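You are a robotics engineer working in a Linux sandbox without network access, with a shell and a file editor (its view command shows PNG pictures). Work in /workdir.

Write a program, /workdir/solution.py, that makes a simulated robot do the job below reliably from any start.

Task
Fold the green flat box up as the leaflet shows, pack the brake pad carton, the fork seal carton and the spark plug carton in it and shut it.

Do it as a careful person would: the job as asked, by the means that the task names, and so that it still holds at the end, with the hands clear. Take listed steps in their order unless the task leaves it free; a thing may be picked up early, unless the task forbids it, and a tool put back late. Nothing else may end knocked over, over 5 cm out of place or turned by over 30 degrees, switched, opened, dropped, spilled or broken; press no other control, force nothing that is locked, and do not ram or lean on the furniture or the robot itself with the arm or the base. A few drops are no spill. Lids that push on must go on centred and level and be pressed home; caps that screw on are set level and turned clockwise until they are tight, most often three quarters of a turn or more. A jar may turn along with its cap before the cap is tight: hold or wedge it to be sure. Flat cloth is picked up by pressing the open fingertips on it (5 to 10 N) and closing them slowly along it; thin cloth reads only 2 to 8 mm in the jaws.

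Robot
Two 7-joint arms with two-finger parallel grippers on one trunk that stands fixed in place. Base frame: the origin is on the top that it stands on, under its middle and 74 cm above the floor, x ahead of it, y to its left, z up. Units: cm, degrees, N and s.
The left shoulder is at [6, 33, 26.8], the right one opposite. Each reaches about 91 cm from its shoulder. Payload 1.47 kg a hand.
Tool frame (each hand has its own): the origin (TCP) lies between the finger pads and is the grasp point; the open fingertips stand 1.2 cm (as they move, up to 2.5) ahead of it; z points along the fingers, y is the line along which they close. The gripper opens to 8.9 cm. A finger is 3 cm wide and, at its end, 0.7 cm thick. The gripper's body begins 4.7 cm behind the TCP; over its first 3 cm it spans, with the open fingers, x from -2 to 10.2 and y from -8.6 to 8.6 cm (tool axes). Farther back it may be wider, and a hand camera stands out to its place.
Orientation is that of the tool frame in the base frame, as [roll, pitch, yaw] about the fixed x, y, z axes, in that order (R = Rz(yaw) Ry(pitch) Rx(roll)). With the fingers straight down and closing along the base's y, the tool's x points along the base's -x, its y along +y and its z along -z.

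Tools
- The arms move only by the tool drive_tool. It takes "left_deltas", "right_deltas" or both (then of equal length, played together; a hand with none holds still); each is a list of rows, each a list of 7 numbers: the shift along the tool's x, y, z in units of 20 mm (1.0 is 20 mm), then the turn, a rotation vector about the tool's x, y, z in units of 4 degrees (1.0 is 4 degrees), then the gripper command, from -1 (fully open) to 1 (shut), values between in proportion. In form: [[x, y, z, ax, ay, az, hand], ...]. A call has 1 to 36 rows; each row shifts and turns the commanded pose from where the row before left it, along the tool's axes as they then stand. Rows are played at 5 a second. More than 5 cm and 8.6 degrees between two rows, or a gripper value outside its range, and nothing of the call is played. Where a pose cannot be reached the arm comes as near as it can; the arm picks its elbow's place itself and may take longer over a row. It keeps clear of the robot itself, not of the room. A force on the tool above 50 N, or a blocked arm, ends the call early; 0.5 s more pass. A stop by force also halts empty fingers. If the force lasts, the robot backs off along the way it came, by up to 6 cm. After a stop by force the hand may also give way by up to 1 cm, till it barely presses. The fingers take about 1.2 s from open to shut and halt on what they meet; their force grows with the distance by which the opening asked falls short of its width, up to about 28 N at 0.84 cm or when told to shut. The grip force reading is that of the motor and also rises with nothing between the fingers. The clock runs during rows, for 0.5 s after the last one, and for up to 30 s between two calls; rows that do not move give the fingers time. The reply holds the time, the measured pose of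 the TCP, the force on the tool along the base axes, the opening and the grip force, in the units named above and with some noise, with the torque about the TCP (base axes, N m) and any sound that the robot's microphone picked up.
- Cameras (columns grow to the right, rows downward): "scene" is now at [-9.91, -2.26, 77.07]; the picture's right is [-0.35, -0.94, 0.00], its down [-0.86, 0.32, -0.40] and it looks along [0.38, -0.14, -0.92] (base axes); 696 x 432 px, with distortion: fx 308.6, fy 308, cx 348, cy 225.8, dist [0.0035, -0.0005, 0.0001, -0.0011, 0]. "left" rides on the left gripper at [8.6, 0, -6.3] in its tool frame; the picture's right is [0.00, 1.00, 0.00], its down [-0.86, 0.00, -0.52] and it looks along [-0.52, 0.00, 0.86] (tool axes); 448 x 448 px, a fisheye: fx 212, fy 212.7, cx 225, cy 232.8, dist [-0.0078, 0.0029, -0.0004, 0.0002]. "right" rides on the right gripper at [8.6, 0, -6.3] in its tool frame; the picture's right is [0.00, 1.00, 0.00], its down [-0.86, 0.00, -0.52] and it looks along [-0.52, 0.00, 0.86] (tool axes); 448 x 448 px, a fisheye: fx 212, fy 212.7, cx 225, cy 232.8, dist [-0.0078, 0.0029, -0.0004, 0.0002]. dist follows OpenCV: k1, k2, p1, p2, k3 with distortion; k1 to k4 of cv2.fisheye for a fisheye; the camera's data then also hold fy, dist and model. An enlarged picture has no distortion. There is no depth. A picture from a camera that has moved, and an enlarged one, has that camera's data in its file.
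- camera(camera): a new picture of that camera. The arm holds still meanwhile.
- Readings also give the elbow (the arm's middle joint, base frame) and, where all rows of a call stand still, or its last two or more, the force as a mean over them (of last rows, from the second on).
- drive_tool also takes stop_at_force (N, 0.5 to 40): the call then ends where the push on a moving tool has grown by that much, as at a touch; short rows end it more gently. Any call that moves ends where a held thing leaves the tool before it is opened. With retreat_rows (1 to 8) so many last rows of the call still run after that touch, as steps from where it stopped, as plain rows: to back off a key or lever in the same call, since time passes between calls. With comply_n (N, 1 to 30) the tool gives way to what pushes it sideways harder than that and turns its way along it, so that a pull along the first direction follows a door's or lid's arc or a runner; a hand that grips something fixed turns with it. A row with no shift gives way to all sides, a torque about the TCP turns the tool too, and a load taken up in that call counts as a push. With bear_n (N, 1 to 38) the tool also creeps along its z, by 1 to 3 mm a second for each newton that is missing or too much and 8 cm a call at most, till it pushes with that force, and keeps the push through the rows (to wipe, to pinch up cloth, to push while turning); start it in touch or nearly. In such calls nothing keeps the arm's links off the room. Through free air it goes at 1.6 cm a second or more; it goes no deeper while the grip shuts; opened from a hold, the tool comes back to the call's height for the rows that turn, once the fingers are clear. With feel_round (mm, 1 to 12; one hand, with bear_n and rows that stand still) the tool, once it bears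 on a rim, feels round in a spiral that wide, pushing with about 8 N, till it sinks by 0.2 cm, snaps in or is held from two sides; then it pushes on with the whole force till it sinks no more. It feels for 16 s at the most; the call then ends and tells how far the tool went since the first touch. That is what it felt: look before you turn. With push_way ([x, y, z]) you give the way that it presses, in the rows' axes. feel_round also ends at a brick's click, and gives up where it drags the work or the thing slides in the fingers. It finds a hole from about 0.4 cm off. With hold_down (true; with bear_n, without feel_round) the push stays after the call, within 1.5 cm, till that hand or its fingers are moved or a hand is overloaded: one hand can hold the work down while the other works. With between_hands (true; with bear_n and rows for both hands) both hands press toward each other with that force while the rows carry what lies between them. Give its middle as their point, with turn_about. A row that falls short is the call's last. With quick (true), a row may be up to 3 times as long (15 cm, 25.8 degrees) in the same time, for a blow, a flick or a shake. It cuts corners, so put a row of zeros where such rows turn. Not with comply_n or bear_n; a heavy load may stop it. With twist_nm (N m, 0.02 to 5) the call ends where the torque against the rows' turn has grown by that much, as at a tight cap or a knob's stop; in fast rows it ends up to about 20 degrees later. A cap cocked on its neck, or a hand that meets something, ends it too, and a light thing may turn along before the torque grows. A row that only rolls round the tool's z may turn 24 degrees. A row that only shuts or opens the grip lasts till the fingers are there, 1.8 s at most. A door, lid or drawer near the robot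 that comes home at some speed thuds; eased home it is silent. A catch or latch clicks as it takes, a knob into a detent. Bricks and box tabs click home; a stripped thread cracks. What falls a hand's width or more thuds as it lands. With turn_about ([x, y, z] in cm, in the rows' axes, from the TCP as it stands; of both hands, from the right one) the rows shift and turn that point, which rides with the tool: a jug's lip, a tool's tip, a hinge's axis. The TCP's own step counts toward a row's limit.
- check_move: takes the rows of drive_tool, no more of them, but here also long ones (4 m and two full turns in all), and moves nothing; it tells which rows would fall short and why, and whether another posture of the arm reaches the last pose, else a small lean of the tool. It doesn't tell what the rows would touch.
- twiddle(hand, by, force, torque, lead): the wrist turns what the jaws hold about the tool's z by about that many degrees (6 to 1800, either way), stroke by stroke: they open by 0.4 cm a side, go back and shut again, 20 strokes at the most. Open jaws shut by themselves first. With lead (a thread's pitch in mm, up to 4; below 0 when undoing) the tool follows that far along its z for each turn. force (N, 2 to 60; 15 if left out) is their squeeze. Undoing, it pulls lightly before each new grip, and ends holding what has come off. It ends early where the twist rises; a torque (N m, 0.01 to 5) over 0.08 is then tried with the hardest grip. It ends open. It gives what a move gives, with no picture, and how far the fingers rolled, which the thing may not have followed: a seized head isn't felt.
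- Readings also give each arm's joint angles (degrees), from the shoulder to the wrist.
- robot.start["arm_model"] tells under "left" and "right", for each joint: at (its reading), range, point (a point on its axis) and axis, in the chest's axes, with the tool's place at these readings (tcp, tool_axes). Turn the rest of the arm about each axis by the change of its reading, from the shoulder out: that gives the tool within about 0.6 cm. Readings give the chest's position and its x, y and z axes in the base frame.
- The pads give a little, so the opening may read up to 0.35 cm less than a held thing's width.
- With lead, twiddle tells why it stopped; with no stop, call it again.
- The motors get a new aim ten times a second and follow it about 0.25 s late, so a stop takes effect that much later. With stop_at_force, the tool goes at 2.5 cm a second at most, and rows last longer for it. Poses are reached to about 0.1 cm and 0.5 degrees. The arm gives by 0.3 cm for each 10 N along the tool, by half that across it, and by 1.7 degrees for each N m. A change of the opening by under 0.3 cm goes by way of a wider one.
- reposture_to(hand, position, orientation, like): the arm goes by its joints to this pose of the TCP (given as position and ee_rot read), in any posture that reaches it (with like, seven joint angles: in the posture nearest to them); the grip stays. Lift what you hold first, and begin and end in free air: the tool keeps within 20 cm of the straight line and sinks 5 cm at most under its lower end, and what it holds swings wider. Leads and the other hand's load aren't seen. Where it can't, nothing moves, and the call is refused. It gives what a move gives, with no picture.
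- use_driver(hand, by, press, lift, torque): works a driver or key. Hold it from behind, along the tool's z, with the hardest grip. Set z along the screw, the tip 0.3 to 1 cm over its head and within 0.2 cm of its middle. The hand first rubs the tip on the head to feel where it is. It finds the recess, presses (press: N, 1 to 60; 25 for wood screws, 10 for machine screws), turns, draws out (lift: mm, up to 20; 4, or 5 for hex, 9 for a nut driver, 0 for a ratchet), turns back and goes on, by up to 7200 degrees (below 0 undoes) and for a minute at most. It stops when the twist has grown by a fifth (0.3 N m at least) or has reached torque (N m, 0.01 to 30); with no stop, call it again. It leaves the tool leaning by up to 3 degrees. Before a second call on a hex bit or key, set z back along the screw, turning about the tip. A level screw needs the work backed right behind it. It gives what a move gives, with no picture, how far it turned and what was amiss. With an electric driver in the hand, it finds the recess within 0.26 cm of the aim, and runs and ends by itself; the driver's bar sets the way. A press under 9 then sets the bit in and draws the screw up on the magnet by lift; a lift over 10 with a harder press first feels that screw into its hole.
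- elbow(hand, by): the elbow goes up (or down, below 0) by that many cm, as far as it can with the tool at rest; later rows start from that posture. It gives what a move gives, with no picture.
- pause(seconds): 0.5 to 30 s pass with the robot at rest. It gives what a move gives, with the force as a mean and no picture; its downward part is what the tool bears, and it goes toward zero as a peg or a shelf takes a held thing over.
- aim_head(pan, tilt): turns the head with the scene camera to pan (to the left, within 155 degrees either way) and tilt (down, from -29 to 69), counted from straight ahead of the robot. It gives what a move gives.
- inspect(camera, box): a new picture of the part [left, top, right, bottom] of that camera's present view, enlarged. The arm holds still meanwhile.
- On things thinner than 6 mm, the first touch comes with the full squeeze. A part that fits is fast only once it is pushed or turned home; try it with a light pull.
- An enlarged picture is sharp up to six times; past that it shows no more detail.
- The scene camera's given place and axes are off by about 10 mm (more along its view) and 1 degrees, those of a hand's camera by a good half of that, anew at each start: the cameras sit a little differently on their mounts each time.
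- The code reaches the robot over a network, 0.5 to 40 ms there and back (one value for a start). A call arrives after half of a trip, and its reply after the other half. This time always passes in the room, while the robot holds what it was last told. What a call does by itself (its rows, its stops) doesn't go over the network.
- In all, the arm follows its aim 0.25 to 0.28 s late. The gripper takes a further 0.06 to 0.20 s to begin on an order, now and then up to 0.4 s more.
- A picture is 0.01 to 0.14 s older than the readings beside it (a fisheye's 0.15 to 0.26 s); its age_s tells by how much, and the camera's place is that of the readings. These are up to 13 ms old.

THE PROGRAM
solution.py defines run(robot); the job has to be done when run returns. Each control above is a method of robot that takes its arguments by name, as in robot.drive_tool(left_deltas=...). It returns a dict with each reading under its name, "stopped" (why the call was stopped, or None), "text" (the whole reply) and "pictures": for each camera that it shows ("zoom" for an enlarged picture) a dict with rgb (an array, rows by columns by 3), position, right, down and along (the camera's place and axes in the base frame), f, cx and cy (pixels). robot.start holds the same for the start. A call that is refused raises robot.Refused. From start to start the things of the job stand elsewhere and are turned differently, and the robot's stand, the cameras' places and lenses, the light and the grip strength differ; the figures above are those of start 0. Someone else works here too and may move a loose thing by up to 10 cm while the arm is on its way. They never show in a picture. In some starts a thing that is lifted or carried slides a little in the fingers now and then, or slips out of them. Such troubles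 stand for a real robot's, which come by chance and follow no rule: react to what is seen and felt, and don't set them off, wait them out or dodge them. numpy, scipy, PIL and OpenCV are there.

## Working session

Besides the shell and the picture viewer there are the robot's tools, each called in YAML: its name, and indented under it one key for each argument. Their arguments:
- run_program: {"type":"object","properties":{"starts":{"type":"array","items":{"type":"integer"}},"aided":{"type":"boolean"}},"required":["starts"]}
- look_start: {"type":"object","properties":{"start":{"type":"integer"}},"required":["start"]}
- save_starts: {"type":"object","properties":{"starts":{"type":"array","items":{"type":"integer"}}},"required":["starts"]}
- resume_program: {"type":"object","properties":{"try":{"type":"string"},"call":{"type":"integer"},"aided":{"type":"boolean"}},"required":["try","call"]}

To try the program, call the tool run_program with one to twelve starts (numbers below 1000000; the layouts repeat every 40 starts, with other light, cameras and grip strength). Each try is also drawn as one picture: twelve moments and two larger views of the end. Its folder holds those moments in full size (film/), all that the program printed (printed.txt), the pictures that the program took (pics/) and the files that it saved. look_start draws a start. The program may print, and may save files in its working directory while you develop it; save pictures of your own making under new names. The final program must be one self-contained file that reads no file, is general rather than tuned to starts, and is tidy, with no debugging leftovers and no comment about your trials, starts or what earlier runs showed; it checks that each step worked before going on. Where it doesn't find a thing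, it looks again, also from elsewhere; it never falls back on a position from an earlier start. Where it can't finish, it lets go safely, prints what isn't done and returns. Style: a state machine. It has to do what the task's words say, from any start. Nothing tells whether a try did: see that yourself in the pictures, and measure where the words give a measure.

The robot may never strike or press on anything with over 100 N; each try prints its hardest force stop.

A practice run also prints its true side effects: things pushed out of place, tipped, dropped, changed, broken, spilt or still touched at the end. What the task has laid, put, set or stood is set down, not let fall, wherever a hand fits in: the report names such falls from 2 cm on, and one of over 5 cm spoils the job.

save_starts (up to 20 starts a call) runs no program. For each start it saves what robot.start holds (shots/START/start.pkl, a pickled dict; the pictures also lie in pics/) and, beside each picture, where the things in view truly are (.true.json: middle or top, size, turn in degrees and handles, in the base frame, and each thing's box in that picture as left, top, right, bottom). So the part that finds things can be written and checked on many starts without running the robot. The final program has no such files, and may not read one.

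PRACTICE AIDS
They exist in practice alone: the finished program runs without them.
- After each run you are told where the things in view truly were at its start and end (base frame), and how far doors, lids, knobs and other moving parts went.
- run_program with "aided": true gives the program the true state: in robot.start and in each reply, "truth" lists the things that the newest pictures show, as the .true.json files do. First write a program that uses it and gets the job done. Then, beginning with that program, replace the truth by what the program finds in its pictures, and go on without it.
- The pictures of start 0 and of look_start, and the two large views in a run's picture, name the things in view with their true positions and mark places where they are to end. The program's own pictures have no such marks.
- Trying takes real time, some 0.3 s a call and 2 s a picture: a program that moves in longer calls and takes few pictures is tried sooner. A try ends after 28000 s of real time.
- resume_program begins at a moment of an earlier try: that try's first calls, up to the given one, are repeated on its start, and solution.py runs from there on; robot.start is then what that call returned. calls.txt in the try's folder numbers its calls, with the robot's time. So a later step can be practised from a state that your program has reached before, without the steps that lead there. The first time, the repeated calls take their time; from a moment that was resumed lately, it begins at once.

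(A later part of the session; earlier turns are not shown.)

```bash
cd /workdir; cat src/f_plan.py src/g_job.py
```

```text
# ---------------------------------------------------------------- choosing places and postures

AMPLE = 4.      # more room than this is no better
NO_ROOM = -9.


def placed(places, pose):
    """A pose of the box frame in the base frame, for one place of the box or many."""
    position, rotation, width = pose
    return to_base(places, position), turn(UP, np.asarray(places)[..., 2]) @ rotation, width


def reach(body, hand, poses, swivel=0.):
    """The room that an arm leaves along poses, and its postures and balls there."""
    postures, slack = body.arms[hand].follow(poses, swivel)
    balls = body.arms[hand].balls(postures)
    return np.minimum(slack, body.room.clearance(balls).min(0)), postures, balls


def hold_options(step, places, foot):
    """Attitudes for the hand that holds the card down: leaning away from the work, or towards its own arm."""
    away = places[:, 2] + step.away
    inward = wrap(azimuth(foot - to_base(places, step.hold)) - away)
    return [attitude(away + np.clip(inward, -swing, swing), lean, camera) for swing, lean, camera in
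            ((45, 28, 180), (90, 45, 180), (0, 22, 90), (0, 22, -90), (75, 28, 90), (75, 28, -90))]


@dataclass
class Stance:
    """How the arms stand for a step, and the room that this leaves."""
    room: float = NO_ROOM
    worker: str = None
    variant: float = None
    posture: np.ndarray = None
    hold: np.ndarray = None
    hold_posture: np.ndarray = None


def stances(body, step, places, swivels=(0.,)):
    """The roomiest stance for a step at each place of the box."""
    best, room = [Stance()] * len(places), np.full(len(places), NO_ROOM)
    spot = None if step.hold is None else to_base(places, step.hold)
    for worker, variant, swivel in itertools.product(HANDS, step.variants, swivels):
        held = len(step.keys(variant))
        keys = [placed(places, pose) for pose in step.keys(variant) + step.last_keys(variant)]
        far = np.array([norm((position - body.arms[worker].foot)[:, :2]) for position, _, _ in keys])
        near = np.flatnonzero((room < AMPLE) & (far.max(0) < 82) & (far.min(0) > 14))
        if not len(near):
            continue
        free, postures, balls = reach(body, worker, [(key[0][near], key[1][near]) for key in keys], swivel)
        if spot is None:
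            for i, k in zip(near, range(len(near))):
                if free[k] > room[i]:
                    room[i], best[i] = free[k], Stance(free[k], worker, variant, postures[0, k])
            continue
        for rotation in hold_options(step, places, body.arms[OTHER[worker]].foot):
            ks = np.flatnonzero((free > np.maximum(room[near], -1)) & (room[near] < AMPLE))
            if not len(ks):
                break
            where = near[ks]
            poses = [fingers_at(spot[where] + UP * height, rotation[where]) for height in (CLEAR, 0)]
            left, holding, hold_balls = reach(body, OTHER[worker], poses, swivel)
            hand = from_base(places[where, None], hold_balls[1, :, 2:len(HAND_BALLS)])
            rim = (distances(hand, RIM) - HAND_BALLS[2:, 3:]).min((-1, -2))
            left = np.min([left, free[ks], 2 * rim + 2, gap_between(balls[:held, ks], hold_balls[1]).min(0) + 1.5], 0)
            for j in np.flatnonzero(left > room[where]):
                room[where[j]] = left[j]
                best[where[j]] = Stance(left[j], worker, variant, postures[0, ks[j]], rotation[where[j]], holding[0, j])
    return best


def footing(room, outline, places, pressed=()):
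    """How well the card lies at places: clear of everything, and on the table where it is pressed."""
    def spread(points):
        return to_base(places[:, None], np.array(points))
    pressed = [(x, y, 0) for x in (-7, 7) for y in (-6, 12)] + list(pressed)
    return np.min([room.distance(spread(outline)).min(1) + 1.5, room.inside(spread(outline)).min(1) + 14,
                   room.inside(spread(pressed)).min(1)], 0)


class Chart:
    """Places of the box on a grid: how well each step can be done at each, and the ways between them."""
    move_cost = 40.

    def __init__(self, body, yaw):
        self.body = body
        axes = np.arange(9, 70, 3.), np.arange(-69, 70, 3.), yaw + np.arange(-180, 180, 10.)
        self.places = np.stack(np.meshgrid(*axes, indexing='ij'), -1).reshape(-1, 3)
        self.index = np.arange(len(self.places)).reshape([len(axis) for axis in axes])
        self.far = np.array([norm(self.places[:, :2] - arm.foot[:2]) for arm in body.arms.values()])
        self.footings = [footing(body.room, outline, self.places) for outline, _ in STAGES]
        self.costs = {step: self.rate(step, outline, free)
                      for (outline, steps), free in zip(STAGES, self.footings) for step in steps}

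    def rate(self, step, outline, free):
        """The cost of doing a step at each place; every other place of the grid is looked at."""
        fit = np.flatnonzero((free > 1) & (self.far.max(0) < 95) & (np.indices(self.index.shape).sum(0).ravel() % 2 == 0))
        room = np.minimum(step_footing(self.body.room, step, outline, self.places[fit]), AMPLE)
        fit, room = fit[room > 1], room[room > 1]
        room = np.minimum(room, [stance.room for stance in stances(self.body, step, self.places[fit])])
        cost = np.full(len(self.places), np.inf)
        cost[fit] = np.where(room > 0, 8 * (AMPLE - room) ** 2, np.inf)
        return cost

    def links(self, stage, turning):
        """Neighbouring places (from, to) and the cost of sliding the card between them."""
        toll = 1 + 4 * np.maximum(3 - self.footings[stage], 0) ** 2 + np.maximum(self.far.min(0) - 62, 0) ** 2
        index = self.index
        pairs = [(index[1:], index[:-1], 3), (index[:, 1:], index[:, :-1], 3),
                 (index[1:, 1:], index[:-1, :-1], 4.2), (index[1:, :-1], index[:-1, 1:], 4.2)]
        pairs += [(index, np.roll(index, 1, 2), 3)] * turning
        a, b, length = (np.concatenate([np.broadcast_to(pair[i], pair[0].shape).ravel() for pair in pairs]) for i in range(3))
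        return np.r_[a, b], np.r_[b, a], np.tile(length * (toll[a] + toll[b]) / 4, 2)

    def nearest(self, place):
        return np.argmin(norm(self.places[:, :2] - place[:2]) + np.abs(wrap(self.places[:, 2] - place[2])))

    def plan(self, done, place):
        """The steps that remain, each with the places that lead to the one where it is done."""
        count = len(self.places)
        start = np.where(np.arange(count) == self.nearest(place), 0., np.inf)
        states, trail = {frozenset(done): start}, {}
        for stage, (_, steps) in enumerate(STAGES):
            for _ in set(steps) - set(done):
                following = {}
                for state, cost in states.items():
                    a, b, length = self.links(stage, bool(state))
                    seeds = np.flatnonzero(np.isfinite(cost))
                    graph = sparse.csr_matrix((np.r_[length, cost[seeds] + self.move_cost],
                                               (np.r_[a, np.full(len(seeds), count)], np.r_[b, seeds])), (count + 1,) * 2)
                    moved, before = (part[:count] for part in dijkstra(graph, indices=count, return_predecessors=True))
                    for step in (step for step in steps if step not in state):
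                        total = np.minimum(cost, moved) + self.costs[step]
                        trail.setdefault(state | {step}, []).append((total, step, cost <= moved, before))
                        following[state | {step}] = np.minimum(following.get(state | {step}, np.inf), total)
                states = following
        (state, cost), = states.items()
        if not np.isfinite(cost.min()):
            raise Trouble('there is no place on the table where the arms can do all the steps')
        plan, at = [], cost.argmin()
        while state in trail:
            _, step, stayed, before = min(trail[state], key=lambda option: option[0][at])
            way = [at]
            while not stayed[at] and before[way[0]] != count:
                way.insert(0, before[way[0]])
            plan.insert(0, (step, self.places[way]))
            state, at = state - {step}, way[0]
        return plan


def step_footing(room, step, outline, places):
    pressed = list(step.grounded) + ([] if step.hold is None else [step.hold])
    return footing(room, outline, places, pressed)


def stepped(corners):
    """Places, close together, along straight moves between places."""
    way = [corners[0]]
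    for corner in corners[1:]:
        change = np.r_[corner[:2] - way[-1][:2], wrap(corner[2] - way[-1][2])]
        count = int(max(norm(change[:2]) / 1.5, abs(change[2]) / 4)) + 1
        way += list(way[-1] + np.outer(np.arange(1, count + 1) / count, change))
    return np.array(way)


def straightened(room, outline, corners):
    """A way through places that leaves out the corners that it can."""
    kept, i = [corners[0]], 0
    while i < len(corners) - 1:
        for j in range(len(corners) - 1, i, -1):
            least = min(footing(room, outline, np.array(corners[i:j + 1])).min(), 3)
            if footing(room, outline, stepped([corners[i], corners[j]])).min() > least - 0.3:
                break
        kept.append(corners[j])
        i = j
    return stepped(kept)


# ---------------------------------------------------------------- the job

@dataclass(eq=False)
class Carton:
    name: str
    size: tuple             # length, width and height
    berth: tuple            # where it goes on the box's floor, lengthwise along X
    place: np.ndarray = None
    packed: bool = False

    def outline(self):
        length, width, _ = self.size
        return to_base(self.place, mirrored([(length / 2, -width / 2), (length / 2, width / 2)], 0))


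class Job:
    """A state machine: each state is a method that gives the next one."""
    patience = 8

    def __init__(self, robot):
        self.body = Body(robot)
        self.cartons = [Carton('fork seal carton', (5., 5., 2.), (-5.2, 2.6)),
                        Carton('spark plug carton', (8.8, 2.5, 2.3), (3.2, 3.8)),
                        Carton('brake pad carton', (7.8, 5., 2.2), (1.7, -2.5))]
        self.place = self.chart = self.agenda = self.stance = self.held = None
        self.slack, self.done, self.setbacks = np.zeros(3), [], 0

    def run(self):
        state = self.survey
        while state:
            try:
                state = state()
            except (Trouble, self.body.robot.Refused) as trouble:
                print(f'{state.__name__}: {trouble}')
                state = self.recover if state not in (self.recover, self.finish) else None

    # ------------------------------------------------------------ states

    def plan(self):
        if sum(len(steps) for _, steps in STAGES) == len(self.done):
            return self.finish
        self.agenda = self.chart.plan(self.done, self.place)
        step, way = self.agenda[0]
        if len(way) == 1 and self.choose(step).room > -1:
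            return self.clear_way if self.in_the_way() else self.fold
        return self.clear_way if self.in_the_way() else self.slide

    def clear_way(self):
        """Set a carton aside that lies where the card is going to be."""
        self.let_go()
        carton = self.in_the_way()[0]
        self.transfer(carton, self.parking(carton), 0.)
        return self.plan

    def slide(self):
        """Slide the card to where the next step is done: under shut fingers while flat, later by a side."""
        self.let_go()
        step, corners = self.agenda[0]
        body = self.body
        if not self.done:
            corners = np.c_[corners[:, :2], np.full(len(corners), self.place[2])]
        outline = next(outline for outline, steps in STAGES if step in steps)
        hand, grip, postures, count = self.best_grip(straightened(body.room, outline, [self.place, *corners]))
        body.make_room(hand, postures)
        body.travel({hand: postures[0]})
        self.look([hand])
        way = straightened(body.room, outline, [self.place, *corners])[:count]
        poses = [placed(place, grip) for place in way]
        if self.done:
            body.move(hand, [(poses[0][0] + UP * 6, poses[0][1], 3.5), (*poses[0][:2], 3.5), poses[0]])
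            body.move(hand, poses, 2)
            body.move(hand, [(None, None, 3.5)])
        else:
            self.bear_on(hand, poses[0], 11)
            for leg in np.array_split(np.diff(way, axis=0), len(way) // 8 + 1):
                body.shift(hand, leg.sum(0) * [1, 1, 0], 1.2)
                body.press(hand, [(-UP, 11)])
        body.rise(hand)
        self.place = way[-1]
        self.look([hand])
        return self.plan

    def fold(self):
        """Do the next step of the leaflet."""
        step = self.agenda[0][0]
        if step.hold is None:
            return self.pack
        if not self.stay_for(step):
            self.let_go()
            self.stance = stance = self.choose(step)
            holder = OTHER[stance.worker]
            self.body.travel({holder: stance.hold_posture, stance.worker: stance.posture})
            planned = self.place
            self.look(HANDS)
            if norm(self.place[:2] - planned[:2]) > 2 or abs(wrap(self.place[2] - planned[2])) > 5:
                return self.plan
            self.bear_on(holder, fingers_at(to_base(self.place, step.hold), stance.hold), step.weight,
                         -step.brace * heading(self.place[2] + step.away))
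            self.held = holder, step.hold
        self.slack = np.zeros(3)
        step.perform(self)
        self.check(step)
        self.done.append(step)
        return self.plan

    def pack(self):
        self.let_go()
        for carton in self.cartons:
            if not carton.packed:
                spot = to_base(self.place, vec(*carton.berth, 0))
                carton.packed = self.transfer(carton, [vec(*spot[:2], self.place[2])], CARD)
                return self.pack
        self.done.append(self.agenda[0][0])
        return self.plan

    def recover(self):
        self.let_go()
        self.setbacks += 1
        self.look_round()
        if self.setbacks > self.patience:
            return self.finish
        return self.plan

    def finish(self):
        self.let_go()
        for _, steps in STAGES:
            for step in steps:
                if step not in self.done:
                    print('not done:', step.name)
        return None

    # ------------------------------------------------------------ hands on the card

    def choose(self, step):
        return stances(self.body, step, self.place[None], (0., 25., -25.))[0]

    def stay_for(self, step):
        """Bring the working hand to the next step while the other keeps its hold, if there is room for that."""
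        if not self.held or norm(self.held[1] - step.hold) > 5.1:
            return False
        body, holder = self.body, self.held[0]
        worker, best = OTHER[holder], Stance()
        for variant, swivel in itertools.product(step.variants, (0., 25., -25.)):
            room, postures, balls = reach(body, worker, [placed(self.place, pose) for pose in step.keys(variant)], swivel)
            room = min(room, gap_between(balls, body.arms[holder].balls(body.joints(holder))).min() + 1.5)
            if room > best.room:
                best = Stance(room, worker, variant, postures[0])
        route = best.room > 2 and body.route(worker, best.posture, body.joints(holder))
        if not route:
            return False
        for posture in route:
            body.swing(worker, posture)
        self.stance = best
        return self.weigh(holder, step.weight, -step.brace * heading(self.place[2] + step.away))

    def bear_on(self, hand, pose, force, brace=np.zeros(2)):
        """Set shut fingers on the card and press it on the table, pushing aside with no more than the brace."""
        position, rotation, _ = pose
        position = position + UP * (np.abs(rotation[2, :2]) @ [1.5, TIP])
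        self.body.move(hand, [(position + UP * CLEAR, rotation, 0.), (position + UP * 0.6, None, None)])
        self.body.shift(hand, self.body.lag(hand) - 1.1 * UP, 0.2)
        if not self.weigh(hand, force, brace):
            raise Trouble('the card is not where it was seen')

    def weigh(self, hand, force, brace):
        self.body.press(hand, [(-UP, force), (heading(0.), brace[0]), (heading(90.), brace[1])])
        return self.body.force(hand)[2] > 0.7 * force

    def let_go(self):
        for hand in sorted(HANDS, key=lambda hand: bool(self.held) and hand == self.held[0]):
            self.body.rise(hand)
        self.held = None

    def withdraw(self):
        """Draw the holding hand back along its fingers, and on out of the working hand's way."""
        body, holder = self.body, self.held[0]
        self.held = None
        body.shift(holder, -12 * body.aim[holder][1][:, 2], 2)
        for posture in body.route(holder, body.home(holder), body.joints(OTHER[holder])) or []:
            body.swing(holder, posture)

    def approach(self, poses, step=3.):
        """Bring the working hand through free air, and note by how much it falls short there."""
        self.work(poses, step)
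        self.slack = self.body.lag(self.stance.worker)

    def work(self, poses, step=1.):
        """Move the working hand through poses of the box frame."""
        poses = [placed(self.place, pose) for pose in poses]
        self.body.move(self.stance.worker, [(position + self.slack, *rest) for position, *rest in poses], step)

    def tip(self):
        """The middle between the working hand's fingertips, in the box frame."""
        position, rotation = self.body.pose(self.stance.worker)
        return from_base(self.place, position + rotation[:, 2] * finger_length(self.body.opening(self.stance.worker)))

    def best_grip(self, way):
        """The hand, grip and posture that take the card farthest along a way, and how far that is."""
        best = (0, 0), None
        for hand, arm in self.body.arms.items():
            if self.done:
                sides = [np.sign(step.crease[0]) for step in STAGES[0][1] if step in self.done]
                grips = [fingers_at(vec(side * (SIDE_X + 0.2), y, 2.6), attitude(towards, lean, 180))
                         for side in sides for y in (3, -3) for towards in (90, -90) for lean in (0, 25)]
            else:
                inward = azimuth(arm.foot - way[0] * [1, 1, 0]) - way[0][2]
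                grips = [fingers_at(vec(0, 6, CARD), attitude(inward, lean, camera))
                         for lean in (0, 25) for camera in (180, 90, -90)]
            for grip, spin in itertools.product(grips, (0, 360, -360)):
                poses = [placed(way[0], (grip[0] + UP * CLEAR, *grip[1:]))] + [placed(place, grip) for place in way[::2]]
                start = arm.guess(*poses[0][:2]) + spin * np.eye(7)[6]
                if abs(start[6]) > 340:
                    continue
                rooms, postures = [], []
                for pose in poses:
                    (start,), slack = arm.follow([pose], q=start)
                    postures.append(start)
                    rooms.append(min(slack, self.body.room.clearance(arm.balls(start))))
                    if rooms[-1] < 0.5:
                        break
                count = len(way) if rooms[-1] >= 0.5 else 2 * len(rooms) - 5
                merit = count, min(min(rooms), AMPLE) - abs(postures[0][6] - self.body.joints(hand)[6]) / 200
                if count > 1 and merit > best[0]:
                    best = merit, (hand, grip, np.array(postures), count + 4 * (count == len(way)))
        if best[1] is None:
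            raise Trouble('no arm can slide the box on')
        return best[1]

    # ------------------------------------------------------------ cartons

    def swept(self):
        """Points of the table that the card, or the fingers beside it, are going to pass over."""
        points, place = [], self.place
        for step, corners in self.agenda:
            outline = next(outline for outline, steps in STAGES if step in steps)
            way = straightened(self.body.room, outline, [place, *corners])
            points.append(to_base(way[::2, None], np.r_[outline, outline * 0.6, outline * 0.2]).reshape(-1, 3))
            points.append(to_base(way[-1], np.array([outline[0], *step.grounded])))
            place = corners[-1]
        return np.concatenate(points)[:, :2]

    def in_the_way(self):
        swept = self.swept()
        return [carton for carton in self.cartons if not carton.packed and distances(carton.outline()[:, :2], swept).min() < 3]

    def parking(self, carton):
        """Free places for a carton, from which it can be packed later; the best come first."""
        body = self.body
        step, corners = next(entry for entry in self.agenda if entry[0].hold is None)
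        packer = stances(body, step, corners[-1:])[0].worker
        spots = np.stack(np.meshgrid(np.arange(12, 70, 3.), np.arange(-81, 82, 3.), [0.]), -1).reshape(-1, 3)
        others = np.array([other.place[:2] for other in self.cartons if other is not carton])
        far = norm(spots - body.arms[packer].foot)
        room = np.min([body.room.inside(spots) - 6, body.room.distance(spots + UP) - 10, far - 24, 64 - far,
                       distances(spots[:, :2], self.swept()).min(1) - 9, distances(spots[:, :2], others).min(1) - 13], 0)
        order = np.argsort(norm(spots[:, :2] - carton.place[:2]) - 8 * np.minimum(room, 3))
        return [vec(*spots[i, :2], yaw) for i in order if room[i] > -2 for yaw in (carton.place[2], carton.place[2] + 90)][:120]

    def grasps(self, carton, place, level):
        """Poses that hold a carton across its width."""
        length, width, _ = carton.size
        sides = (0, 180) if length - width > 1 else (0, 90, 180, 270)
        return [placed(place, fingers_at(vec(0, 0, level + 0.45 + 1.5 * sin(lean)), attitude(side, lean, 180), width))
                for lean in (0, 20) for side in sides]

    def carriage(self, carton, goals, level):
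        """The hand and the grasp that take a carton to the first of the goals that can be reached."""
        def room(hand, pose):
            free, postures, _ = reach(self.body, hand, [(pose[0] + UP * (CLEAR + 3), pose[1]), pose])
            return min(free, AMPLE), postures
        others = np.concatenate([other.outline() for other in self.cartons if other is not carton])[:, :2]
        picks = []
        for hand in HANDS:
            for i, pose in enumerate(self.grasps(carton, carton.place, 0)):
                fingers = pose[0] + np.outer([-1, 1], pose[1][:, 1]) * (pose[2] / 2 + 2)
                free, posture = room(hand, pose)
                free = min(free, 2 * distances(fingers[:, :2], others).min() - 2) - abs(pose[1][2, 0]) * 3
                picks.append((free, hand, i, posture))
        for least in (2, 0, -2):
            for goal in goals:
                for free, hand, i, posture in sorted(picks, key=lambda pick: -pick[0]):
                    if free < least:
                        break
                    for flip in (0, 180):
                        free, arrival = room(hand, self.grasps(carton, goal + [0, 0, flip], level)[i])
                        if free >= least:
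                            return hand, i, posture, goal + [0, 0, flip], arrival
        raise Trouble(f'no arm can take the {carton.name} where it has to go')

    def transfer(self, carton, goals, level):
        """Pick a carton up and set it down at one of the goals; tells whether it was still where it had been seen."""
        body, width = self.body, carton.size[1]
        hand, i, posture, goal, arrival = self.carriage(carton, goals, level)
        body.make_room(hand, np.r_[posture, arrival])
        body.travel({hand: posture[0]})
        for height, allowed in ((3.5, 3), (0.6, 1.5)):
            known = carton.place
            self.look_at(carton, hand)
            if norm(carton.place[:2] - known[:2]) > allowed or abs(carton.place[2] - known[2]) > 20:
                return False
            position, rotation, _ = self.grasps(carton, carton.place, 0)[i]
            body.move(hand, [(position + UP * 3.5, rotation, width + 2.8), (position + UP * height, None, None)])
        body.move(hand, [(position + body.lag(hand), None, width + 1.4), (None, None, 0.)], carrying=True)
        if abs(body.opening(hand) - width) > 0.7:
            raise Trouble(f'the {carton.name} is not in the fingers')
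        body.rise(hand, CLEAR + 3, carrying=True)
        body.travel({hand: arrival[0]})
        if body.opening(hand) < width - 0.7:
            raise Trouble(f'the {carton.name} has slipped out')
        position, rotation, _ = self.grasps(carton, goal, level)[i]
        body.move(hand, [(position + UP * 8, rotation, None), (position + UP, None, None)], carrying=True)
        body.shift(hand, body.lag(hand) - 1.1 * UP, 0.5, carrying=True)
        body.move(hand, [(None, None, width + 0.8), (None, None, None)])
        body.rise(hand)
        carton.place = goal
        return True
```

```bash
cd /workdir; cat dev/devjob.py dev/mk.sh dev/mkr.py dev/tplan.py dev/fake.py dev/rooms.py dev/truth.py dev/cam.py dev/r1.py | cut -c1-260
```

```text
import pickle,time
T0=time.time()
np.set_printoptions(precision=2, suppress=True, linewidth=220)
import builtins
def print(*a): builtins.print(*a,file=open('log.txt','a'))
ALL=[s for _,ss in STAGES for s in ss]
def short(n): return ''.join(w[0] for w in n.split()).upper()
class Dev(Job):
    two=1; last={}; n=0; MAXCALLS=900; MAXTIME=2000; rep=[]; patience=0; START=0; DONE=[]; PLAN=None; STOP=None; LEAF=None
    def __init__(s,robot):
        super().__init__(robot); s.T={}; s.note(robot.start); call=s.body.call; s.shots=[]
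        def c(tool,**k):
            r=call(tool,**k); s.note(r); s.n+=1
            if s.n>s.MAXCALLS or time.time()-T0>s.MAXTIME: raise SystemExit('too many calls')
            if r.get('stopped'): print('   STOP',r['stopped'][11:85])
            for l in r['text'].split('\n'):
                if 'out of reach' in l or not l.startswith(('left','right','clock','chest','head','taken','stopped','stops')): print('   TEXT',l[:140])
            if r.get('pictures'):
                pickle.dump(dict(pictures=r['pictures'],truth=dict(s.T),now=r.get('truth'),reading={k:v for k,v in s.body.reading.items() if k not in('pictures','truth')},done=[x.name for x in s.done]),open(f'shot{len(s.shots):03d}.pkl','wb')); s.shots.append(
            return r
        s.body.call=c
    def note(s,r):
        for t in r.get('truth') or []: s.T[t['name']]=t
    def at(s,n): t=s.T[n]; return vec(*t['centre'][:2],t['yaw'])
    def survey(s):
        s.done=[x for n in s.DONE for x in ALL if short(x.name)==n]
        s.body.room=dev_room(s.START,s.body,s.LEAF)
        if s.done or 'green flat box' not in s.T:
            for h in ('scene','left','right'): s.body.call('camera',camera=h)
        s.place=s.at('green flat box')
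        for c in s.cartons:
            c.place=s.at(c.name) if c.name in s.T else vec(*s.CARTONS[c.name])
            c.packed='C' in s.DONE
        if s.PLAN:
            class Fixed:
                def plan(_,done,place):
                    out=[]
                    for n,way in s.PLAN:
                        x=next(x for x in ALL if short(x.name)==n)
                        if x in done: continue
                        way=np.array(way,float)
                        if not out and norm(way[-1,:2]-place[:2])<2.5 and abs(wrap(way[-1,2]-place[2]))<6: way=way[-1:]
                        out.append((x,way))
                    return out
            s.chart=Fixed()
        else: s.chart=Chart(s.body,s.place[2])
        return s.plan
    def plan(s):
        if s.done and short(s.done[-1].name)==s.STOP: return None
        n=super().plan(); s.rep=s.rep+[(n.__name__,len(s.done))]
        if s.rep.count(s.rep[-1])>4: raise SystemExit('loop')
        print(f"t{s.body.reading['clock']:.0f} #{s.n} ==",n.__name__,s.agenda[0][0].name if s.agenda else '',s.place); return n
    def look(s,hands):
        for h in hands: s.body.call('camera',camera=h)
        p=s.at('green flat box'); s.place=vec(*p[:2],s.place[2]+wrap(p[2]-s.place[2]))
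    def look_at(s,c,h):
        s.body.call('camera',camera=h); p=s.at(c.name); c.place=vec(*p[:2],c.place[2]+wrap(p[2]-c.place[2]))
    def check(s,step): pass
    def watch(s,tag):
        if tag=='pinched':
            c=to_base(s.place,vec(0,6,0)); s.body.call('aim_head',pan=float(azimuth(c)),tilt=float(min(68,np.degrees(np.arctan2(72,norm(c))))))
        else: s.body.call('camera',camera='scene')
        s.log(tag)
    def latched(s): return s.T['green flat box inner wall']['now']>75
    def shut(s): return s.T['green flat box lid']['now']>82 and s.T['green flat box back wall']['now']>80
    def look_round(s):
        s.look(('scene','left','right'))
        for c in s.cartons: c.place=s.at(c.name)
    def log_weight(s,h): s.body.call('pause',seconds=1.5); print('   weight',s.body.force(h))
    def angles(s):
        b=s.T['green flat box']
        return f"d{from_base(s.place,vec(*b['centre']))[:2].round(1)} t{b['tilt']} "+' '.join(f"{short(n[15:])}={t['now']:.0f}" for n,t in sorted(s.T.items()) if 'now' in t and abs(t['now']-s.last.get(n,0))>1.5 and not s.last.update({n:t['now']}))
    def log(s,tag):
        h=s.stance.worker; R=turn(UP,-s.place[2])
        print(re.sub(r'\.(?=[ \]])| +(?= )|(?<=\[) ','',f"  {tag:8s} t{s.body.reading['clock']:.0f} {h[0]} tip{s.tip().round(1)} F{(R@s.body.force(h)).round(0)} H{(R@s.body.force(OTHER[h])).round(0)} w{s.body.opening(h):.1f} | "+s.angles()).replace(' w0.0','')

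def ticket(tag):
    import os
    for i in range(99):
        try: os.mkdir(f'/tmp/ticket_{tag}_{i}'); return i
        except FileExistsError: pass
#!/bin/bash
cd /workdir; cat src/a_head.py src/b_arm.py src/c_body.py src/e_steps.py src/f_plan.py src/g_job.py dev/rooms.py dev/devjob.py dev/$1.py > solution.py; python -m py_compile solution.py
"""python dev/mkr.py 'extra code' START... : writes dev/r1.py with the fixed plans of these starts"""
import sys; sys.path.insert(0,'/workdir/dev'); import truth
out='PLANS={}\n'
for i in map(int,sys.argv[2:]):
    T=truth.things(i); leaf=T['box leaflet']['centre'][:2] if 'box leaflet' in T else None
    cart={n:T[n]['centre'][:2]+[T[n]['yaw']] for n in T if n.endswith('carton')}
    out+=open(f'/tmp/plan{i}.py').read()+f"PLANS[{i}]=({T['green flat box']['centre'][:2]},{leaf},{cart},PLAN)\n"
out+='''def run(robot):
    box=next((t['centre'][:2] for t in robot.start['truth'] if t['name']=='green flat box'),[0,0])
    Dev.START=min(PLANS,key=lambda i:norm(vec(*PLANS[i][0])-box)); Dev.patience=2
'''+'\n'.join('    '+l for l in sys.argv[1].split('\n'))+'''
    _,Dev.LEAF,Dev.CARTONS,Dev.PLAN=PLANS[Dev.START]
    Dev(robot).run()
'''
open('/workdir/dev/r1.py','w').write(out)
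import sys,time; sys.path.insert(0,'/workdir/dev')
import truth
exec(''.join(open(f'/workdir/src/{n}.py').read() for n in('a_head','b_arm','c_body','e_steps','f_plan'))+open('/workdir/dev/rooms.py').read())
np.set_printoptions(precision=0,suppress=True,linewidth=200)
class R: pass
for i in map(int,sys.argv[1:]):
    r=R(); r.start=truth.start(i); T=truth.things(i); b=Body(r); b.room=dev_room(i,b,T['box leaflet']['centre'][:2] if 'box leaflet' in T else None)
    t=time.time(); box=T['green flat box']; ch=Chart(b,box['yaw']); t1=time.time()
    try: pl=ch.plan([],vec(*box['centre'][:2],box['yaw']))
    except Trouble as e: print(i,e,{s.name:int(np.isfinite(c).sum()) for s,c in ch.costs.items()}); continue
    o=f"start {i} {box['centre'][:2]} {box['yaw']} {t1-t:.0f}s {time.time()-t1:.0f}s"
    for s,way in pl:
        st=stances(b,s,way[-1:])[0]
        if len(way)>1: o+=f'\n   -> {way[-1]} ({len(way)})'
        o+=f" {''.join(w[0] for w in s.name.split()).upper()}:{st.worker[0]}{st.room:.1f}"
    print(o,flush=True)
    open(f'/tmp/plan{i}.py','w').write('PLAN='+repr([(''.join(w[0] for w in s.name.split()).upper(),way.tolist()) for s,way in pl])+'\n')
"""Kinematic dry run of the whole state machine: python dev/fake.py START..."""
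import sys,time,os,pickle; sys.path.insert(0,'/workdir/dev')
import truth
exec(''.join(open(f'/workdir/src/{n}.py').read() for n in('a_head','b_arm','c_body','e_steps','f_plan','g_job'))+open('/workdir/dev/rooms.py').read())
np.set_printoptions(precision=0,suppress=True,linewidth=200)
def short(n): return ''.join(w[0] for w in n.split()).upper()
class Fake:
    class Refused(Exception): pass
    def __init__(s,i):
        s.start=truth.start(i); s.arms={h:Arm(s.start,h) for h in HANDS}; s.q={h:np.array(s.start[h+'_joint angles'],float) for h in HANDS}
        s.aim={h:s.arms[h].frames(s.q[h])[:2] for h in HANDS}; s.w={h:8.9 for h in HANDS}; s.t=0; s.worst=[]; s.tag=''; s.grasp=None; s.n=0
    def reply(s):
        r={'heard':'click','stopped':None,'clock':s.t}; s.n+=1
        for h in HANDS:
            p,R=s.arms[h].frames(s.q[h])[:2]
            r.update({h+'_position':p,h+'_ee_rot':Rotation.from_matrix(R).as_euler('xyz',degrees=True),h+'_force':[0,0,20],h+'_gripper_width':max(s.w[h],s.grasp or 0),h+'_joint angles':s.q[h]})
        return r
    def check(s,h,miss=0):
        b=s.arms[h].balls(s.q[h]); g=gap_between(b,s.arms[OTHER[h]].balls(s.q[OTHER[h]])); c=s.room.clearance(b)
        lim=np.minimum(s.q[h]-s.arms[h].low,s.arms[h].high-s.q[h]).min()
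        if g<-1.5 or c<-0.5 or miss>0.3 or lim<0: s.worst.append((s.tag,h,round(float(g),1),round(float(c),1),round(float(miss),1),round(float(lim))))
    def reposture_to(s,hand,position,orientation,like):
        like=np.array(like); d=np.abs(like-s.q[hand]).max(); s.t+=1+d/45
        for q in np.linspace(s.q[hand],like,6)[1:]: s.q[hand]=q; s.check(hand)
        s.aim[hand]=s.arms[hand].frames(like)[:2]; return s.reply()
    def drive_tool(s,left_deltas=None,right_deltas=None,**k):
        for h,rows in (('left',left_deltas),('right',right_deltas)):
            for j,r in enumerate(rows or []):
                p,R=s.aim[h]; assert norm(np.array(r[:3]))*2<=5 and norm(np.array(r[3:6]))*4<=8.6
                s.aim[h]=p+R@np.array(r[:3])*2,R@Rotation.from_rotvec(np.array(r[3:6])*4,degrees=True).as_matrix(); s.w[h]=(1-r[6])*4.45
                if j%3==2 or j==len(rows)-1: s.q[h],miss=s.arms[h].solve(*s.aim[h],s.q[h]); s.check(h,miss)
                s.t+=0.2
        s.t+=0.5; return s.reply()
    def camera(s,camera): return s.reply()
    def pause(s,seconds): s.t+=seconds; return s.reply()
class Dry(Job):
    patience=0; two=1
    def finish(s): pass
    def survey(s):
        i=s.i; T=truth.things(i); at=lambda n:vec(*T[n]['centre'][:2],T[n]['yaw'])
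        s.body.room=s.body.robot.room=dev_room(i,s.body,T['box leaflet']['centre'][:2] if 'box leaflet' in T else None)
        s.place=at('green flat box'); s.body.press=lambda *a,**k:True
        for c in s.cartons: c.place=at(c.name)
        f=f'/tmp/chart{i}.pkl'; t=time.time()
        if os.path.exists(f):
            d=pickle.load(open(f,'rb')); ch=Chart.__new__(Chart); ch.__dict__=d; ch.body=s.body; ch.costs={x:d['costs'][x.name] for _,ss in STAGES for x in ss}
        else:
            ch=Chart(s.body,s.place[2]); pickle.dump({**ch.__dict__,'body':None,'costs':{x.name:c for x,c in ch.costs.items()}},open(f,'wb'))
        s.chart=ch; s.out=f'start {i} {s.place} chart {time.time()-t:.0f}s:'; s.k=0; return s.plan
    def plan(s):
        n=super().plan(); s.k+=1; assert s.k<40,s.out
        s.body.robot.tag=n.__name__+' '+short(s.agenda[0][0].name)
        if n==s.fold: s.out+=' '+short(s.agenda[0][0].name)
        elif n==s.slide: s.out+=f' ->{s.agenda[0][1][-1]}'
        return n
    def transfer(s,c,goals,level):
        s.body.robot.grasp=c.size[1]; r=super().transfer(c,goals,level); s.body.robot.grasp=None
        if not level: s.out+=f' {c.name[0]}{c.place[:2]}'
        return r
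    def bear_on(s,*a): s.out+='.'; super().bear_on(*a)
    def look(s,hands): pass
    def look_at(s,c,h): pass
    def check(s,step): pass
    def latched(s): return True
    def look_round(s): pass
    def shut(s): return True
    def log(s,t): pass
    def watch(s,t): pass
    def log_weight(s,h): pass
def bite(self,job):
    job.approach([self.pose(job.stance.variant, self.length + 1.2, z, 0) for z in (0.7,)]); job.body.robot.t+=12; return False
Fold.bite=bite; Fold.resisted=lambda *a:True
if __name__=='__main__':
  for i in map(int,sys.argv[1:]):
    t=time.time(); r=Fake(i); j=Dry(r); j.i=i
    try: j.run()
    except AssertionError as e: print('LOOP')
    w={}
    for x in r.worst: w[x[:2]]=min(w.get(x[:2],x),x,key=lambda y:min(y[2],y[3],-y[4],y[5]))
    print(j.out,f'| done {len(j.done)} robot {r.t:.0f}s calls {r.n} cpu {time.time()-t:.0f}s',list(w.values()),flush=True)
def dev_room(i,body,leaf=None):
    feet=[a.foot for a in body.arms.values()]
    if i in (0,11,23,25): return Room(-45.,vec(-100,-25),vec(62,55),vec(56,2.9,-45),feet)
    if i in (7,9): return Room(90.,vec(-100,-54),vec(58,26),vec(-13,30,90),feet)
    if i in (15,16,19,24,27,31,36): return Room(90.,vec(-100,-47),vec(42,30),vec(-19,14,90),feet)
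    if i==12: return Room(45.,vec(-60,-32),vec(105,48),vec(33,77,45),feet)
    return Room(-45.,vec(-70,-25),vec(90,55),vec(*(leaf or (68,-12)),-45),feet)
import json,pickle,numpy as np
def things(i):
    T={}
    for c in ['scene','left','right']:
        for t in json.load(open(f'/workdir/shots/{i}/pics/000_{c}.true.json'))['things']: T[t['name']]=t
    return T
def start(i): return pickle.load(open(f'/workdir/shots/{i}/start.pkl','rb'))
def Rz(a):
    a=np.radians(a); c,s=np.cos(a),np.sin(a); return np.array([[c,-s,0],[s,c,0],[0,0,1]])
import numpy as np, cv2, json
from PIL import Image
def load(path):
    p=json.load(open(path[:-4]+'.json')); p['rgb']=np.array(Image.open(path).convert('RGB')); return p
def project(p,P):
    P=np.asarray(P,float)-np.array(p['position'])
    x=P@np.array(p['right']); y=P@np.array(p['down']); z=P@np.array(p['along'])
    f=p['f']; fy=p.get('fy',f)
    if p.get('model')=='fisheye':
        r=np.hypot(x,y); th=np.arctan2(r,z); k=p['dist']
        td=th*(1+k[0]*th**2+k[1]*th**4+k[2]*th**6+k[3]*th**8); s=td/np.maximum(r,1e-9)
        u,v=x*s,y*s; ok=th<1.1
    else:
        ok=z>1; z=np.maximum(z,1e-3); u,v=x/z,y/z
        if 'dist' in p:
            k1,k2,p1,p2,k3=p['dist']; r2=u*u+v*v; ok&=r2<3; g=1+k1*r2+k2*r2**2+k3*r2**3
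            u,v=u*g+2*p1*u*v+p2*(r2+2*u*u), v*g+p1*(r2+2*v*v)+2*p2*u*v
    return np.stack([p['cx']+f*u,p['cy']+fy*v],-1),ok
def ortho(p,c,yaw,xr,yr,res,z=0.):
    xs=np.arange(xr[0],xr[1],res); ys=np.arange(yr[1],yr[0],-res)
    X,Y=np.meshgrid(xs,ys); a=np.radians(yaw)
    P=np.stack([c[0]+X*np.cos(a)-Y*np.sin(a),c[1]+X*np.sin(a)+Y*np.cos(a),X*0+z],-1)
    uv,ok=project(p,P); uv[~ok]=-10
    return cv2.remap(p['rgb'],uv[...,0].astype('f4'),uv[...,1].astype('f4'),cv2.INTER_CUBIC)
PLANS={}
PLAN=[('RS', [[45.0, -57.0, -42.0], [45.0, -54.0, -42.0], [45.0, -51.0, -42.0], [42.0, -48.0, -42.0], [39.0, -45.0, -42.0], [36.0, -42.0, -42.0]]), ('LS', [[36.0, -42.0, -42.0], [36.0, -42.0, -52.0], [36.0, -42.0, -62.0], [36.0, -42.0, -72.0], [36.0, -42.0, -8
PLANS[8]=([45.3, -57.2],[75.3, -17.6],{'brake pad carton': [38.1, -23.2, 88.0], 'fork seal carton': [49.4, -25.4, -25.0], 'spark plug carton': [31.3, -40.5, 74.0]},PLAN)
def run(robot):
    box=next((t['centre'][:2] for t in robot.start['truth'] if t['name']=='green flat box'),[0,0])
    Dev.START=min(PLANS,key=lambda i:norm(vec(*PLANS[i][0])-box)); Dev.patience=2
    Dev.patience=3; Dev.MAXTIME=3000
    _,Dev.LEAF,Dev.CARTONS,Dev.PLAN=PLANS[Dev.START]
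    Dev(robot).run()
```

```bash
cd /workdir; cat /tmp/fake2.txt /tmp/fake3.txt | cut -c1-200 | tail -150; ls runs | tail -30; df -h /workdir | tail -1; du -sh runs
```

```text
clear_way: the arms find no free way
start 0 [ 26. -28. -58.] chart 51s: | done 0 robot 15s calls 7 cpu 52s []
clear_way: no arm can take the brake pad carton where it has to go
start 1 [ 52. -57. -24.] chart 167s: f[15. 15.] s[30. 24.] | done 0 robot 38s calls 20 cpu 172s []
clear_way: the arms find no free way
start 2 [ 37. -56. -44.] chart 132s: f[39.  9.] s[21.  9.] | done 0 robot 57s calls 31 cpu 137s []
pack: the arms find no free way
start 3 [ 52. -66. -40.] chart 127s: f[42. 12.] s[24. 12.] b[33. 27.] ->[ 36. -42. -40.]. RS. ->[  39.  -39. -100.] LS. LFE RFE. RBE. ->[  33.  -18. -150.] LBE. FW. LLW. LF ->[  33.  -21. -120.] RLW. 
clear_way: the arms find no free way
start 4 [ 49. -62. -25.] chart 118s: f[39.  9.] s[21.  9.] | done 0 robot 52s calls 30 cpu 123s []
start 5 [ 46. -55. -52.] chart 107s: f[36. 12.] s[18.  9.] b[33. 27.] ->[ 36. -42. -52.]. RS. ->[ 39. -42. -82.] LS. RFE. RBE. ->[  36.  -18. -132.] LFE. LBE. FW. RLW. ->[  39.  -18. -182.] LLW. LF C 
clear_way: the arms find no free way
start 6 [ 44. -58. -75.] chart 102s: f[36. 12.] s[18.  9.] | done 0 robot 49s calls 29 cpu 105s []
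start 7 [ 30.  40. 124.] chart 183s: f[ 15. -15.] s[ 30. -21.] b[ 42. -18.] ->[ 42.  30. 124.]. LS. RS. RFE ->[ 42.  24. 164.] LFE. LBE. RBE. FW. LLW. ->[ 42.  24. 184.] RLW. LF. C L. | done 12 robot 
slide: no arm can slide the box on
start 9 [26. 42. 58.] chart 173s: s[ 12. -15.] b[ 21. -24.] ->[39. 39. 58.] | done 0 robot 37s calls 21 cpu 177s []
clear_way: the arms find no free way
start 10 [ 50. -55. -46.] chart 140s: f[48.  6.] s[33. 15.] | done 0 robot 42s calls 23 cpu 143s []
clear_way: no arm can take the fork seal carton where it has to go
start 11 [ 32. -32. -69.] chart 48s: b[33. 27.] LS. | done 1 robot 65s calls 27 cpu 54s []
clear_way: the arms find no free way
start 12 [64. 49.  6.] chart 112s: f[21. -9.] s[15.  6.] | done 0 robot 49s calls 27 cpu 116s []
pack: the arms find no free way
start 13 [ 42. -57. -38.] chart 108s: f[39. 12.] s[18.  9.] b[33. 27.] ->[ 36. -42. -38.]. RS. ->[ 39. -39. -98.] LS. LFE RFE. RBE. ->[  33.  -18. -148.] LBE. FW. LLW. ->[  33.  -24. -128.] RLW. LF C 
clear_way: the arms find no free way
start 14 [ 43. -57. -66.] chart 103s: f[39.  9.] s[18.  9.] | done 0 robot 51s calls 31 cpu 106s []
clear_way: no arm can take the fork seal carton where it has to go
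start 15 [32. 23. 68.] chart 99s: | done 0 robot 0s calls 0 cpu 101s []
clear_way: no arm can take the fork seal carton where it has to go
start 16 [32. 18. 62.] chart 122s: | done 0 robot 0s calls 0 cpu 123s []
start 19 [ 28.  25. 102.] chart 127s: f[ 18. -57.] s[ 36. -60.] b[ 12. -72.] ->[ 36.  18. 102.]. RS. ->[ 27.   6. 212.] LS. LBE RBE. ->[ 36. -15. 172.] LFE. RFE. FW. LF. ->[ 30.   9. 172.] LLW. ->[ 36
plan: there is no place on the table where the arms can do all the steps
start 23 [ 29. -33. -34.] chart 70s: | done 0 robot 0s calls 0 cpu 70s []
clear_way: no arm can take the fork seal carton where it has to go
start 24 [24. 20. 87.] chart 118s: | done 0 robot 0s calls 0 cpu 120s []
start 25 [ 30. -31. -70.] chart 58s: f[21. 12.] s[33. 27.] ->[ 33. -33. -70.]. LS. ->[ 39. -33.  50.] ->[ 39. -33.  50.] ->[ 39. -33.  50.] RS. LFE. RBE. ->[ 33. -36. -20.] RFE. LBE. FW. LLW. RLW. ->[
clear_way: no arm can take the fork seal carton where it has to go
start 27 [24. 24. 66.] chart 101s: | done 0 robot 0s calls 0 cpu 103s []
clear_way: no arm can take the spark plug carton where it has to go
start 31 [30. 19. 92.] chart 100s: | done 0 robot 0s calls 0 cpu 101s []
clear_way: no arm can take the fork seal carton where it has to go
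start 36 [32. 26. 71.] chart 113s: | done 0 robot 0s calls 0 cpu 114s []
clear_way: the arms find no free way
start 26 [ 52. -60. -60.] chart 142s: f[21.  3.] | done 0 robot 37s calls 18 cpu 145s []
pack: the arms find no free way
start 28 [ 41. -57. -51.] chart 101s: f[42. 12.] s[24. 12.] b[33. 27.] ->[ 36. -42. -51.]. RS. ->[  45.  -33. -171.] LS. RFE. LBE. RBE ->[  36.  -18. -131.] LFE. FW. RLW. LF ->[  39.  -18. -181.] LLW.
clear_way: the arms find no free way
start 29 [ 50. -57. -50.] chart 107s: f[39.  9.] s[18.  9.] | done 0 robot 53s calls 28 cpu 112s []
pack: the arms find no free way
start 30 [ 45. -52. -60.] chart 95s: f[42. 12.] s[24. 12.] b[33. 27.] ->[ 39. -45. -60.]. LS. ->[  39.  -39. -100.] RS. LFE. RFE. RBE. ->[  33.  -18. -150.] LBE. FW. LLW. LF ->[  33.  -21. -120.] RLW.
start 32 [ 47. -58. -47.] chart 135s: f[51.  6.] s[36. 12.] b[18.  9.] ->[ 36. -42. -47.]. RS. ->[ 36. -42. -87.] LS. RFE. RBE. ->[  33.  -18. -137.] LFE. LBE. FW. RLW. LF ->[  42.  -18. -187.] LLW. C
start 33 [ 48. -65. -75.] chart 101s: f[36. 12.] s[18.  9.] b[33. 27.] ->[ 36. -42. -75.]. LS. RS. RFE RBE ->[  36.  -18. -135.] LFE. LBE. FW. RLW. ->[  39.  -18. -185.] LLW. LF C L. | done 12 robot 5
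clear_way: the arms find no free way
start 34 [ 50. -59. -51.] chart 106s: f[42. 12.] s[18.  9.] | done 0 robot 45s calls 29 cpu 110s []
045_start8
046_start8
047_start48
047_start8
048_start0
048_start40
048_start80
049_start8
050_start0
050_start120
050_start40
050_start80
051_start8
052_start128
052_start48
052_start88
053_start128
053_start48
053_start88
054_start128
054_start168
054_start208
054_start248
054_start48
054_start88
055_start128
055_start168
055_start208
055_start48
055_start88
/dev/vda        252G  3.1G   79G   4% /
1.5G	runs
```

```bash
cd /workdir; pkill -f dev/fake.py; ls runs/055_start208 | head -80 | tr '\n' ' '; tail -60 runs/055_start208/log.txt | cut -c1-170
```

```text
calls.txt film film.png log.txt pics printed.txt shot000.pkl shot001.pkl shot002.pkl shot003.pkl shot004.pkl shot005.pkl shot006.pkl shot007.pkl shot008.pkl shot009.pkl shot010.pkl shot011.pkl shot012.pkl shot013.pkl shot014.pkl shot015.pkl shot016.pkl shot017.pkl shot018.pkl shot019.pkl shot020.pkl shot021.pkl shot022.pkl shot023.pkl shot024.pkl shot025.pkl shot026.pkl shot027.pkl shot028.pkl shot029.pkl shot030.pkl shot031.pkl shot032.pkl shot033.pkl shot034.pkl shot035.pkl shot036.pkl shot037.pkl shot038.pkl shot039.pkl shot040.pkl shot041.pkl shot042.pkl shot043.pkl shot044.pkl shot045.pkl shot046.pkl solution.py  wall 60 t672 r tip[9.3 15.3 10.2] F[1 4 -4] H[-0 -1 13] w0.3 | d[0.1 -0.1] L=-6 RBE=86
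 lowered t677 r tip[9.2 17.4 8.2] F[2 -0 -1] H[-0 -1 13] w0.3 | d[0.1 -0.1] L=4 RBE=83
 let go t680 r tip[9.2 16.1 17.2] F[0 0 1] H[-1 -1 12] w3.2 | d[0.1 -0.1] BW=17 RBE=81
 path t684 r tip[0 28.6 1 ] F[0 0 0] H[-1 -0 12] | d[0.1 -0.1] L=-1
 path t685 r tip[0.1 27.5 4.4] F[1 2 -1] H[-1 -1 12] | d[0.1 -0.1] 
 path t686 r tip[0.1 25.9 7.6] F[-1 1 -0] H[-1 -1 13] | d[0.1 -0.1] L=6
 path t688 r tip[0.1 23.9 10.5] F[0 0 -0] H[-1 0 12] | d[0.1 -0.1] RBE=84
 path t689 r tip[0.1 21.4 12.9] F[-0 -0 1] H[-1 -1 13] | d[0.1 -0.1] L=8
 path t690 r tip[0.1 18.4 14.8] F[1 1 0] H[-0 -1 13] | d[0.1 -0.1] L=10 RBE=86
 path t691 r tip[0 15.2 16.2] F[1 1 -1] H[-1 -0 13] | d[0.1 -0.1] 
 path t692 r tip[0.1 11.5 17.2] F[-0 0 0] H[-1 -1 13] | d[0.1 -0.1] BW=77
 path t693 r tip[0.1 8.4 17.2] F[-0 0 0] H[1 -1 13] | d[0.1 -0.1] BW=88
 path t694 r tip[0.1 5.6 16.1] F[-0 1 1] H[-0 -1 14] | d[0.1 -0.1] BW=90 L=19
 alone t698 r tip[0.1 5.6 16 ] F[1 1 1] H[1 1 -0] | d[-0.1 -1 ] LBE=90 L=15 RBE=90
 120 t699 r tip[0.1 3.7 14.8] F[1 1 1] H[-0 1 0] | d[-0.1 -1 ] L=25
 130 t700 r tip[0.1 2.4 13.3] F[-0 1 2] H[-0 -0 0] | d[-0.1 -1 ] L=35
 140 t702 r tip[0.1 1.3 11.7] F[0 -0 2] H[-0 -0 -0] | d[-0.1 -1 ] L=46
 150 t703 r tip[0.1 0.5 9.9] F[2 1 2] H[1 0 1] | d[-0.1 -1 ] L=56
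 157 t704 r tip[0 -0.2 8.8] F[-1 0 2] H[-0 0 0] | d[-0.1 -1 ] L=64
 163 t705 r tip[0.1 -0.8 7.8] F[1 0 1] H[-0 1 -1] | d[-0.1 -1 ] L=71
 168 t706 r tip[0.1 -1.1 7 ] F[-0 1 1] H[-1 0 0] | d[-0.1 -1 ] L=77
 173 t706 r tip[0 -1.4 6.2] F[0 1 2] H[-0 0 0] | d[-0.1 -1 ] L=84
 177 t707 r tip[0 -1.5 5.4] F[-1 1 3] H[0 -0 1] | d[-0.1 -1 ] L=90
 180 t708 r tip[0 -1.5 5.1] F[2 -0 10] H[0 -0 -0] | d[-0.1 -1 ] L=92
 pressed t709 r tip[0 -1.5 5.1] F[4 -0 12] H[-0 -1 1] | d[-0.1 -1 ] 
 forward t710 r tip[-0.1 -2.4 5 ] F[1 3 7] H[-0 -0 -0] | d[-0.1 -1 ] 
 up 1 t717 r tip[0.1 -2.7 5.7] F[-1 -1 -0] H[1 -0 0] | d[-0.1 -1 ] L=89
 up 4 t718 r tip[0.1 -2.7 8.6] F[1 -0 0] H[-1 -1 -0] | d[-0.1 -1 ] BW=85 L=76
 back t721 r tip[0.1 3.8 14.8] F[-1 0 -0] H[-0 0 -1] | d[-0.1 -1 ] BW=65 LBE=88 L=58 RBE=88
 120 t722 r tip[0 3.7 14.8] F[-0 -0 -0] H[-0 0 -0] | d[-0.1 -1 ] 
 130 t723 r tip[0 2.5 13.4] F[-0 1 4] H[1 -0 1] | d[-0.1 -2.7] LBE=90 RBE=90
 140 t724 r tip[0.1 1.3 11.8] F[0 3 3] H[-0 -0 0] | d[0 -4.9] LBE=92 RBE=91
 150 t725 r tip[0 0.5 10 ] F[0 1 1] H[0 -0 1] | d[0.1 -7.1] 
 157 t726 r tip[0 -0.2 9 ] F[0 2 5] H[1 -0 -0] | d[0.2 -8.4] BW=67 LBE=93
 163 t727 r tip[0 -0.7 8 ] F[-0 1 3] H[1 0 0] | d[0.2 -9.6] 
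 168 t728 r tip[0.1 -1 7.1] F[1 3 3] H[1 0 1] | d[ 0.3 -10.5] 
 173 t729 r tip[0.1 -1.5 6.1] F[1 1 0] H[0 0 0] | d[ 0.5 -11.9] LBE=88 RBE=88
 177 t730 r tip[0.1 -1.5 5.3] F[0 0 0] H[0 0 -0] | d[ 0.5 -12.5] BW=65
 180 t731 r tip[-0.1 -1.5 4.9] F[-1 2 4] H[-0 -1 0] | d[ 0.6 -12.7] 
 pressed t732 r tip[0.1 -1.6 3.6] F[0 2 1] H[-1 0 -0] | d[ 0.8 -14 ] BW=55
 forward t734 r tip[0.1 -2.6 3.6] F[0 2 1] H[-1 -0 -0] | d[ 0.9 -15 ] L=56
 up 1 t751 r tip[0.1 -2.6 4.6] F[-1 1 0] H[1 -0 -0] | d[ 0.9 -15 ] BW=53
 up 4 t752 r tip[0 -2.6 7.6] F[1 0 -0] H[-0 -0 0] | d[ 0.9 -15 ] 
 back t755 r tip[0.2 3.8 14.8] F[-1 0 -1] H[0 1 0] | d[ 0.9 -15 ] 
 120 t756 r tip[0.2 3.8 14.8] F[1 -0 0] H[0 -1 -1] | d[ 0.9 -15 ] 
 130 t757 r tip[0 2.4 13.3] F[-0 0 0] H[-0 0 -1] | d[ 0.9 -15 ] 
 140 t758 r tip[0.1 1.3 11.7] F[0 -0 0] H[-0 -0 -1] | d[ 0.9 -15 ] 
 150 t759 r tip[0.1 0.5 9.9] F[-1 1 0] H[-0 -1 -0] | d[ 0.9 -15 ] 
 157 t760 r tip[0.1 -0.1 8.8] F[0 -0 0] H[0 -0 0] | d[ 0.9 -15 ] 
 163 t761 r tip[0.1 -0.7 7.9] F[-1 -1 0] H[-0 0 0] | d[ 0.9 -15 ] 
 168 t762 r tip[0 -1 6.9] F[0 1 0] H[0 -0 1] | d[ 0.9 -15 ] 
 173 t763 r tip[0.1 -1.3 6.1] F[1 1 -1] H[0 0 -1] | d[ 0.9 -15 ] 
 177 t764 r tip[0.1 -1.5 5.3] F[0 -0 -0] H[-0 0 -0] | d[ 0.9 -15 ] 
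 180 t764 r tip[0.1 -1.6 4.7] F[0 0 -0] H[-0 -0 1] | d[ 0.9 -15 ] 
 pressed t768 r tip[0 -1.6 3.5] F[-0 0 -1] H[-0 0 -0] | d[ 0.9 -15 ] 
 forward t769 r tip[0 -2.5 3.6] F[1 0 0] H[-0 -0 0] | d[ 0.9 -15 ] 
 up 1 t801 r tip[0.1 -2.6 4.6] F[0 -0 0] H[-0 -0 0] | d[ 0.9 -15 ] 
 up 4 t802 r tip[0.1 -2.6 7.5] F[0 -0 0] H[0 0 0] | d[ 0.9 -15 ] 
 back t805 r tip[0.1 3.9 14.7] F[-1 -0 -1] H[-1 0 1] | d[ 0.9 -15 ] 
t805 #515 == finish lid [  33.3  -20.7 -122. ]
```

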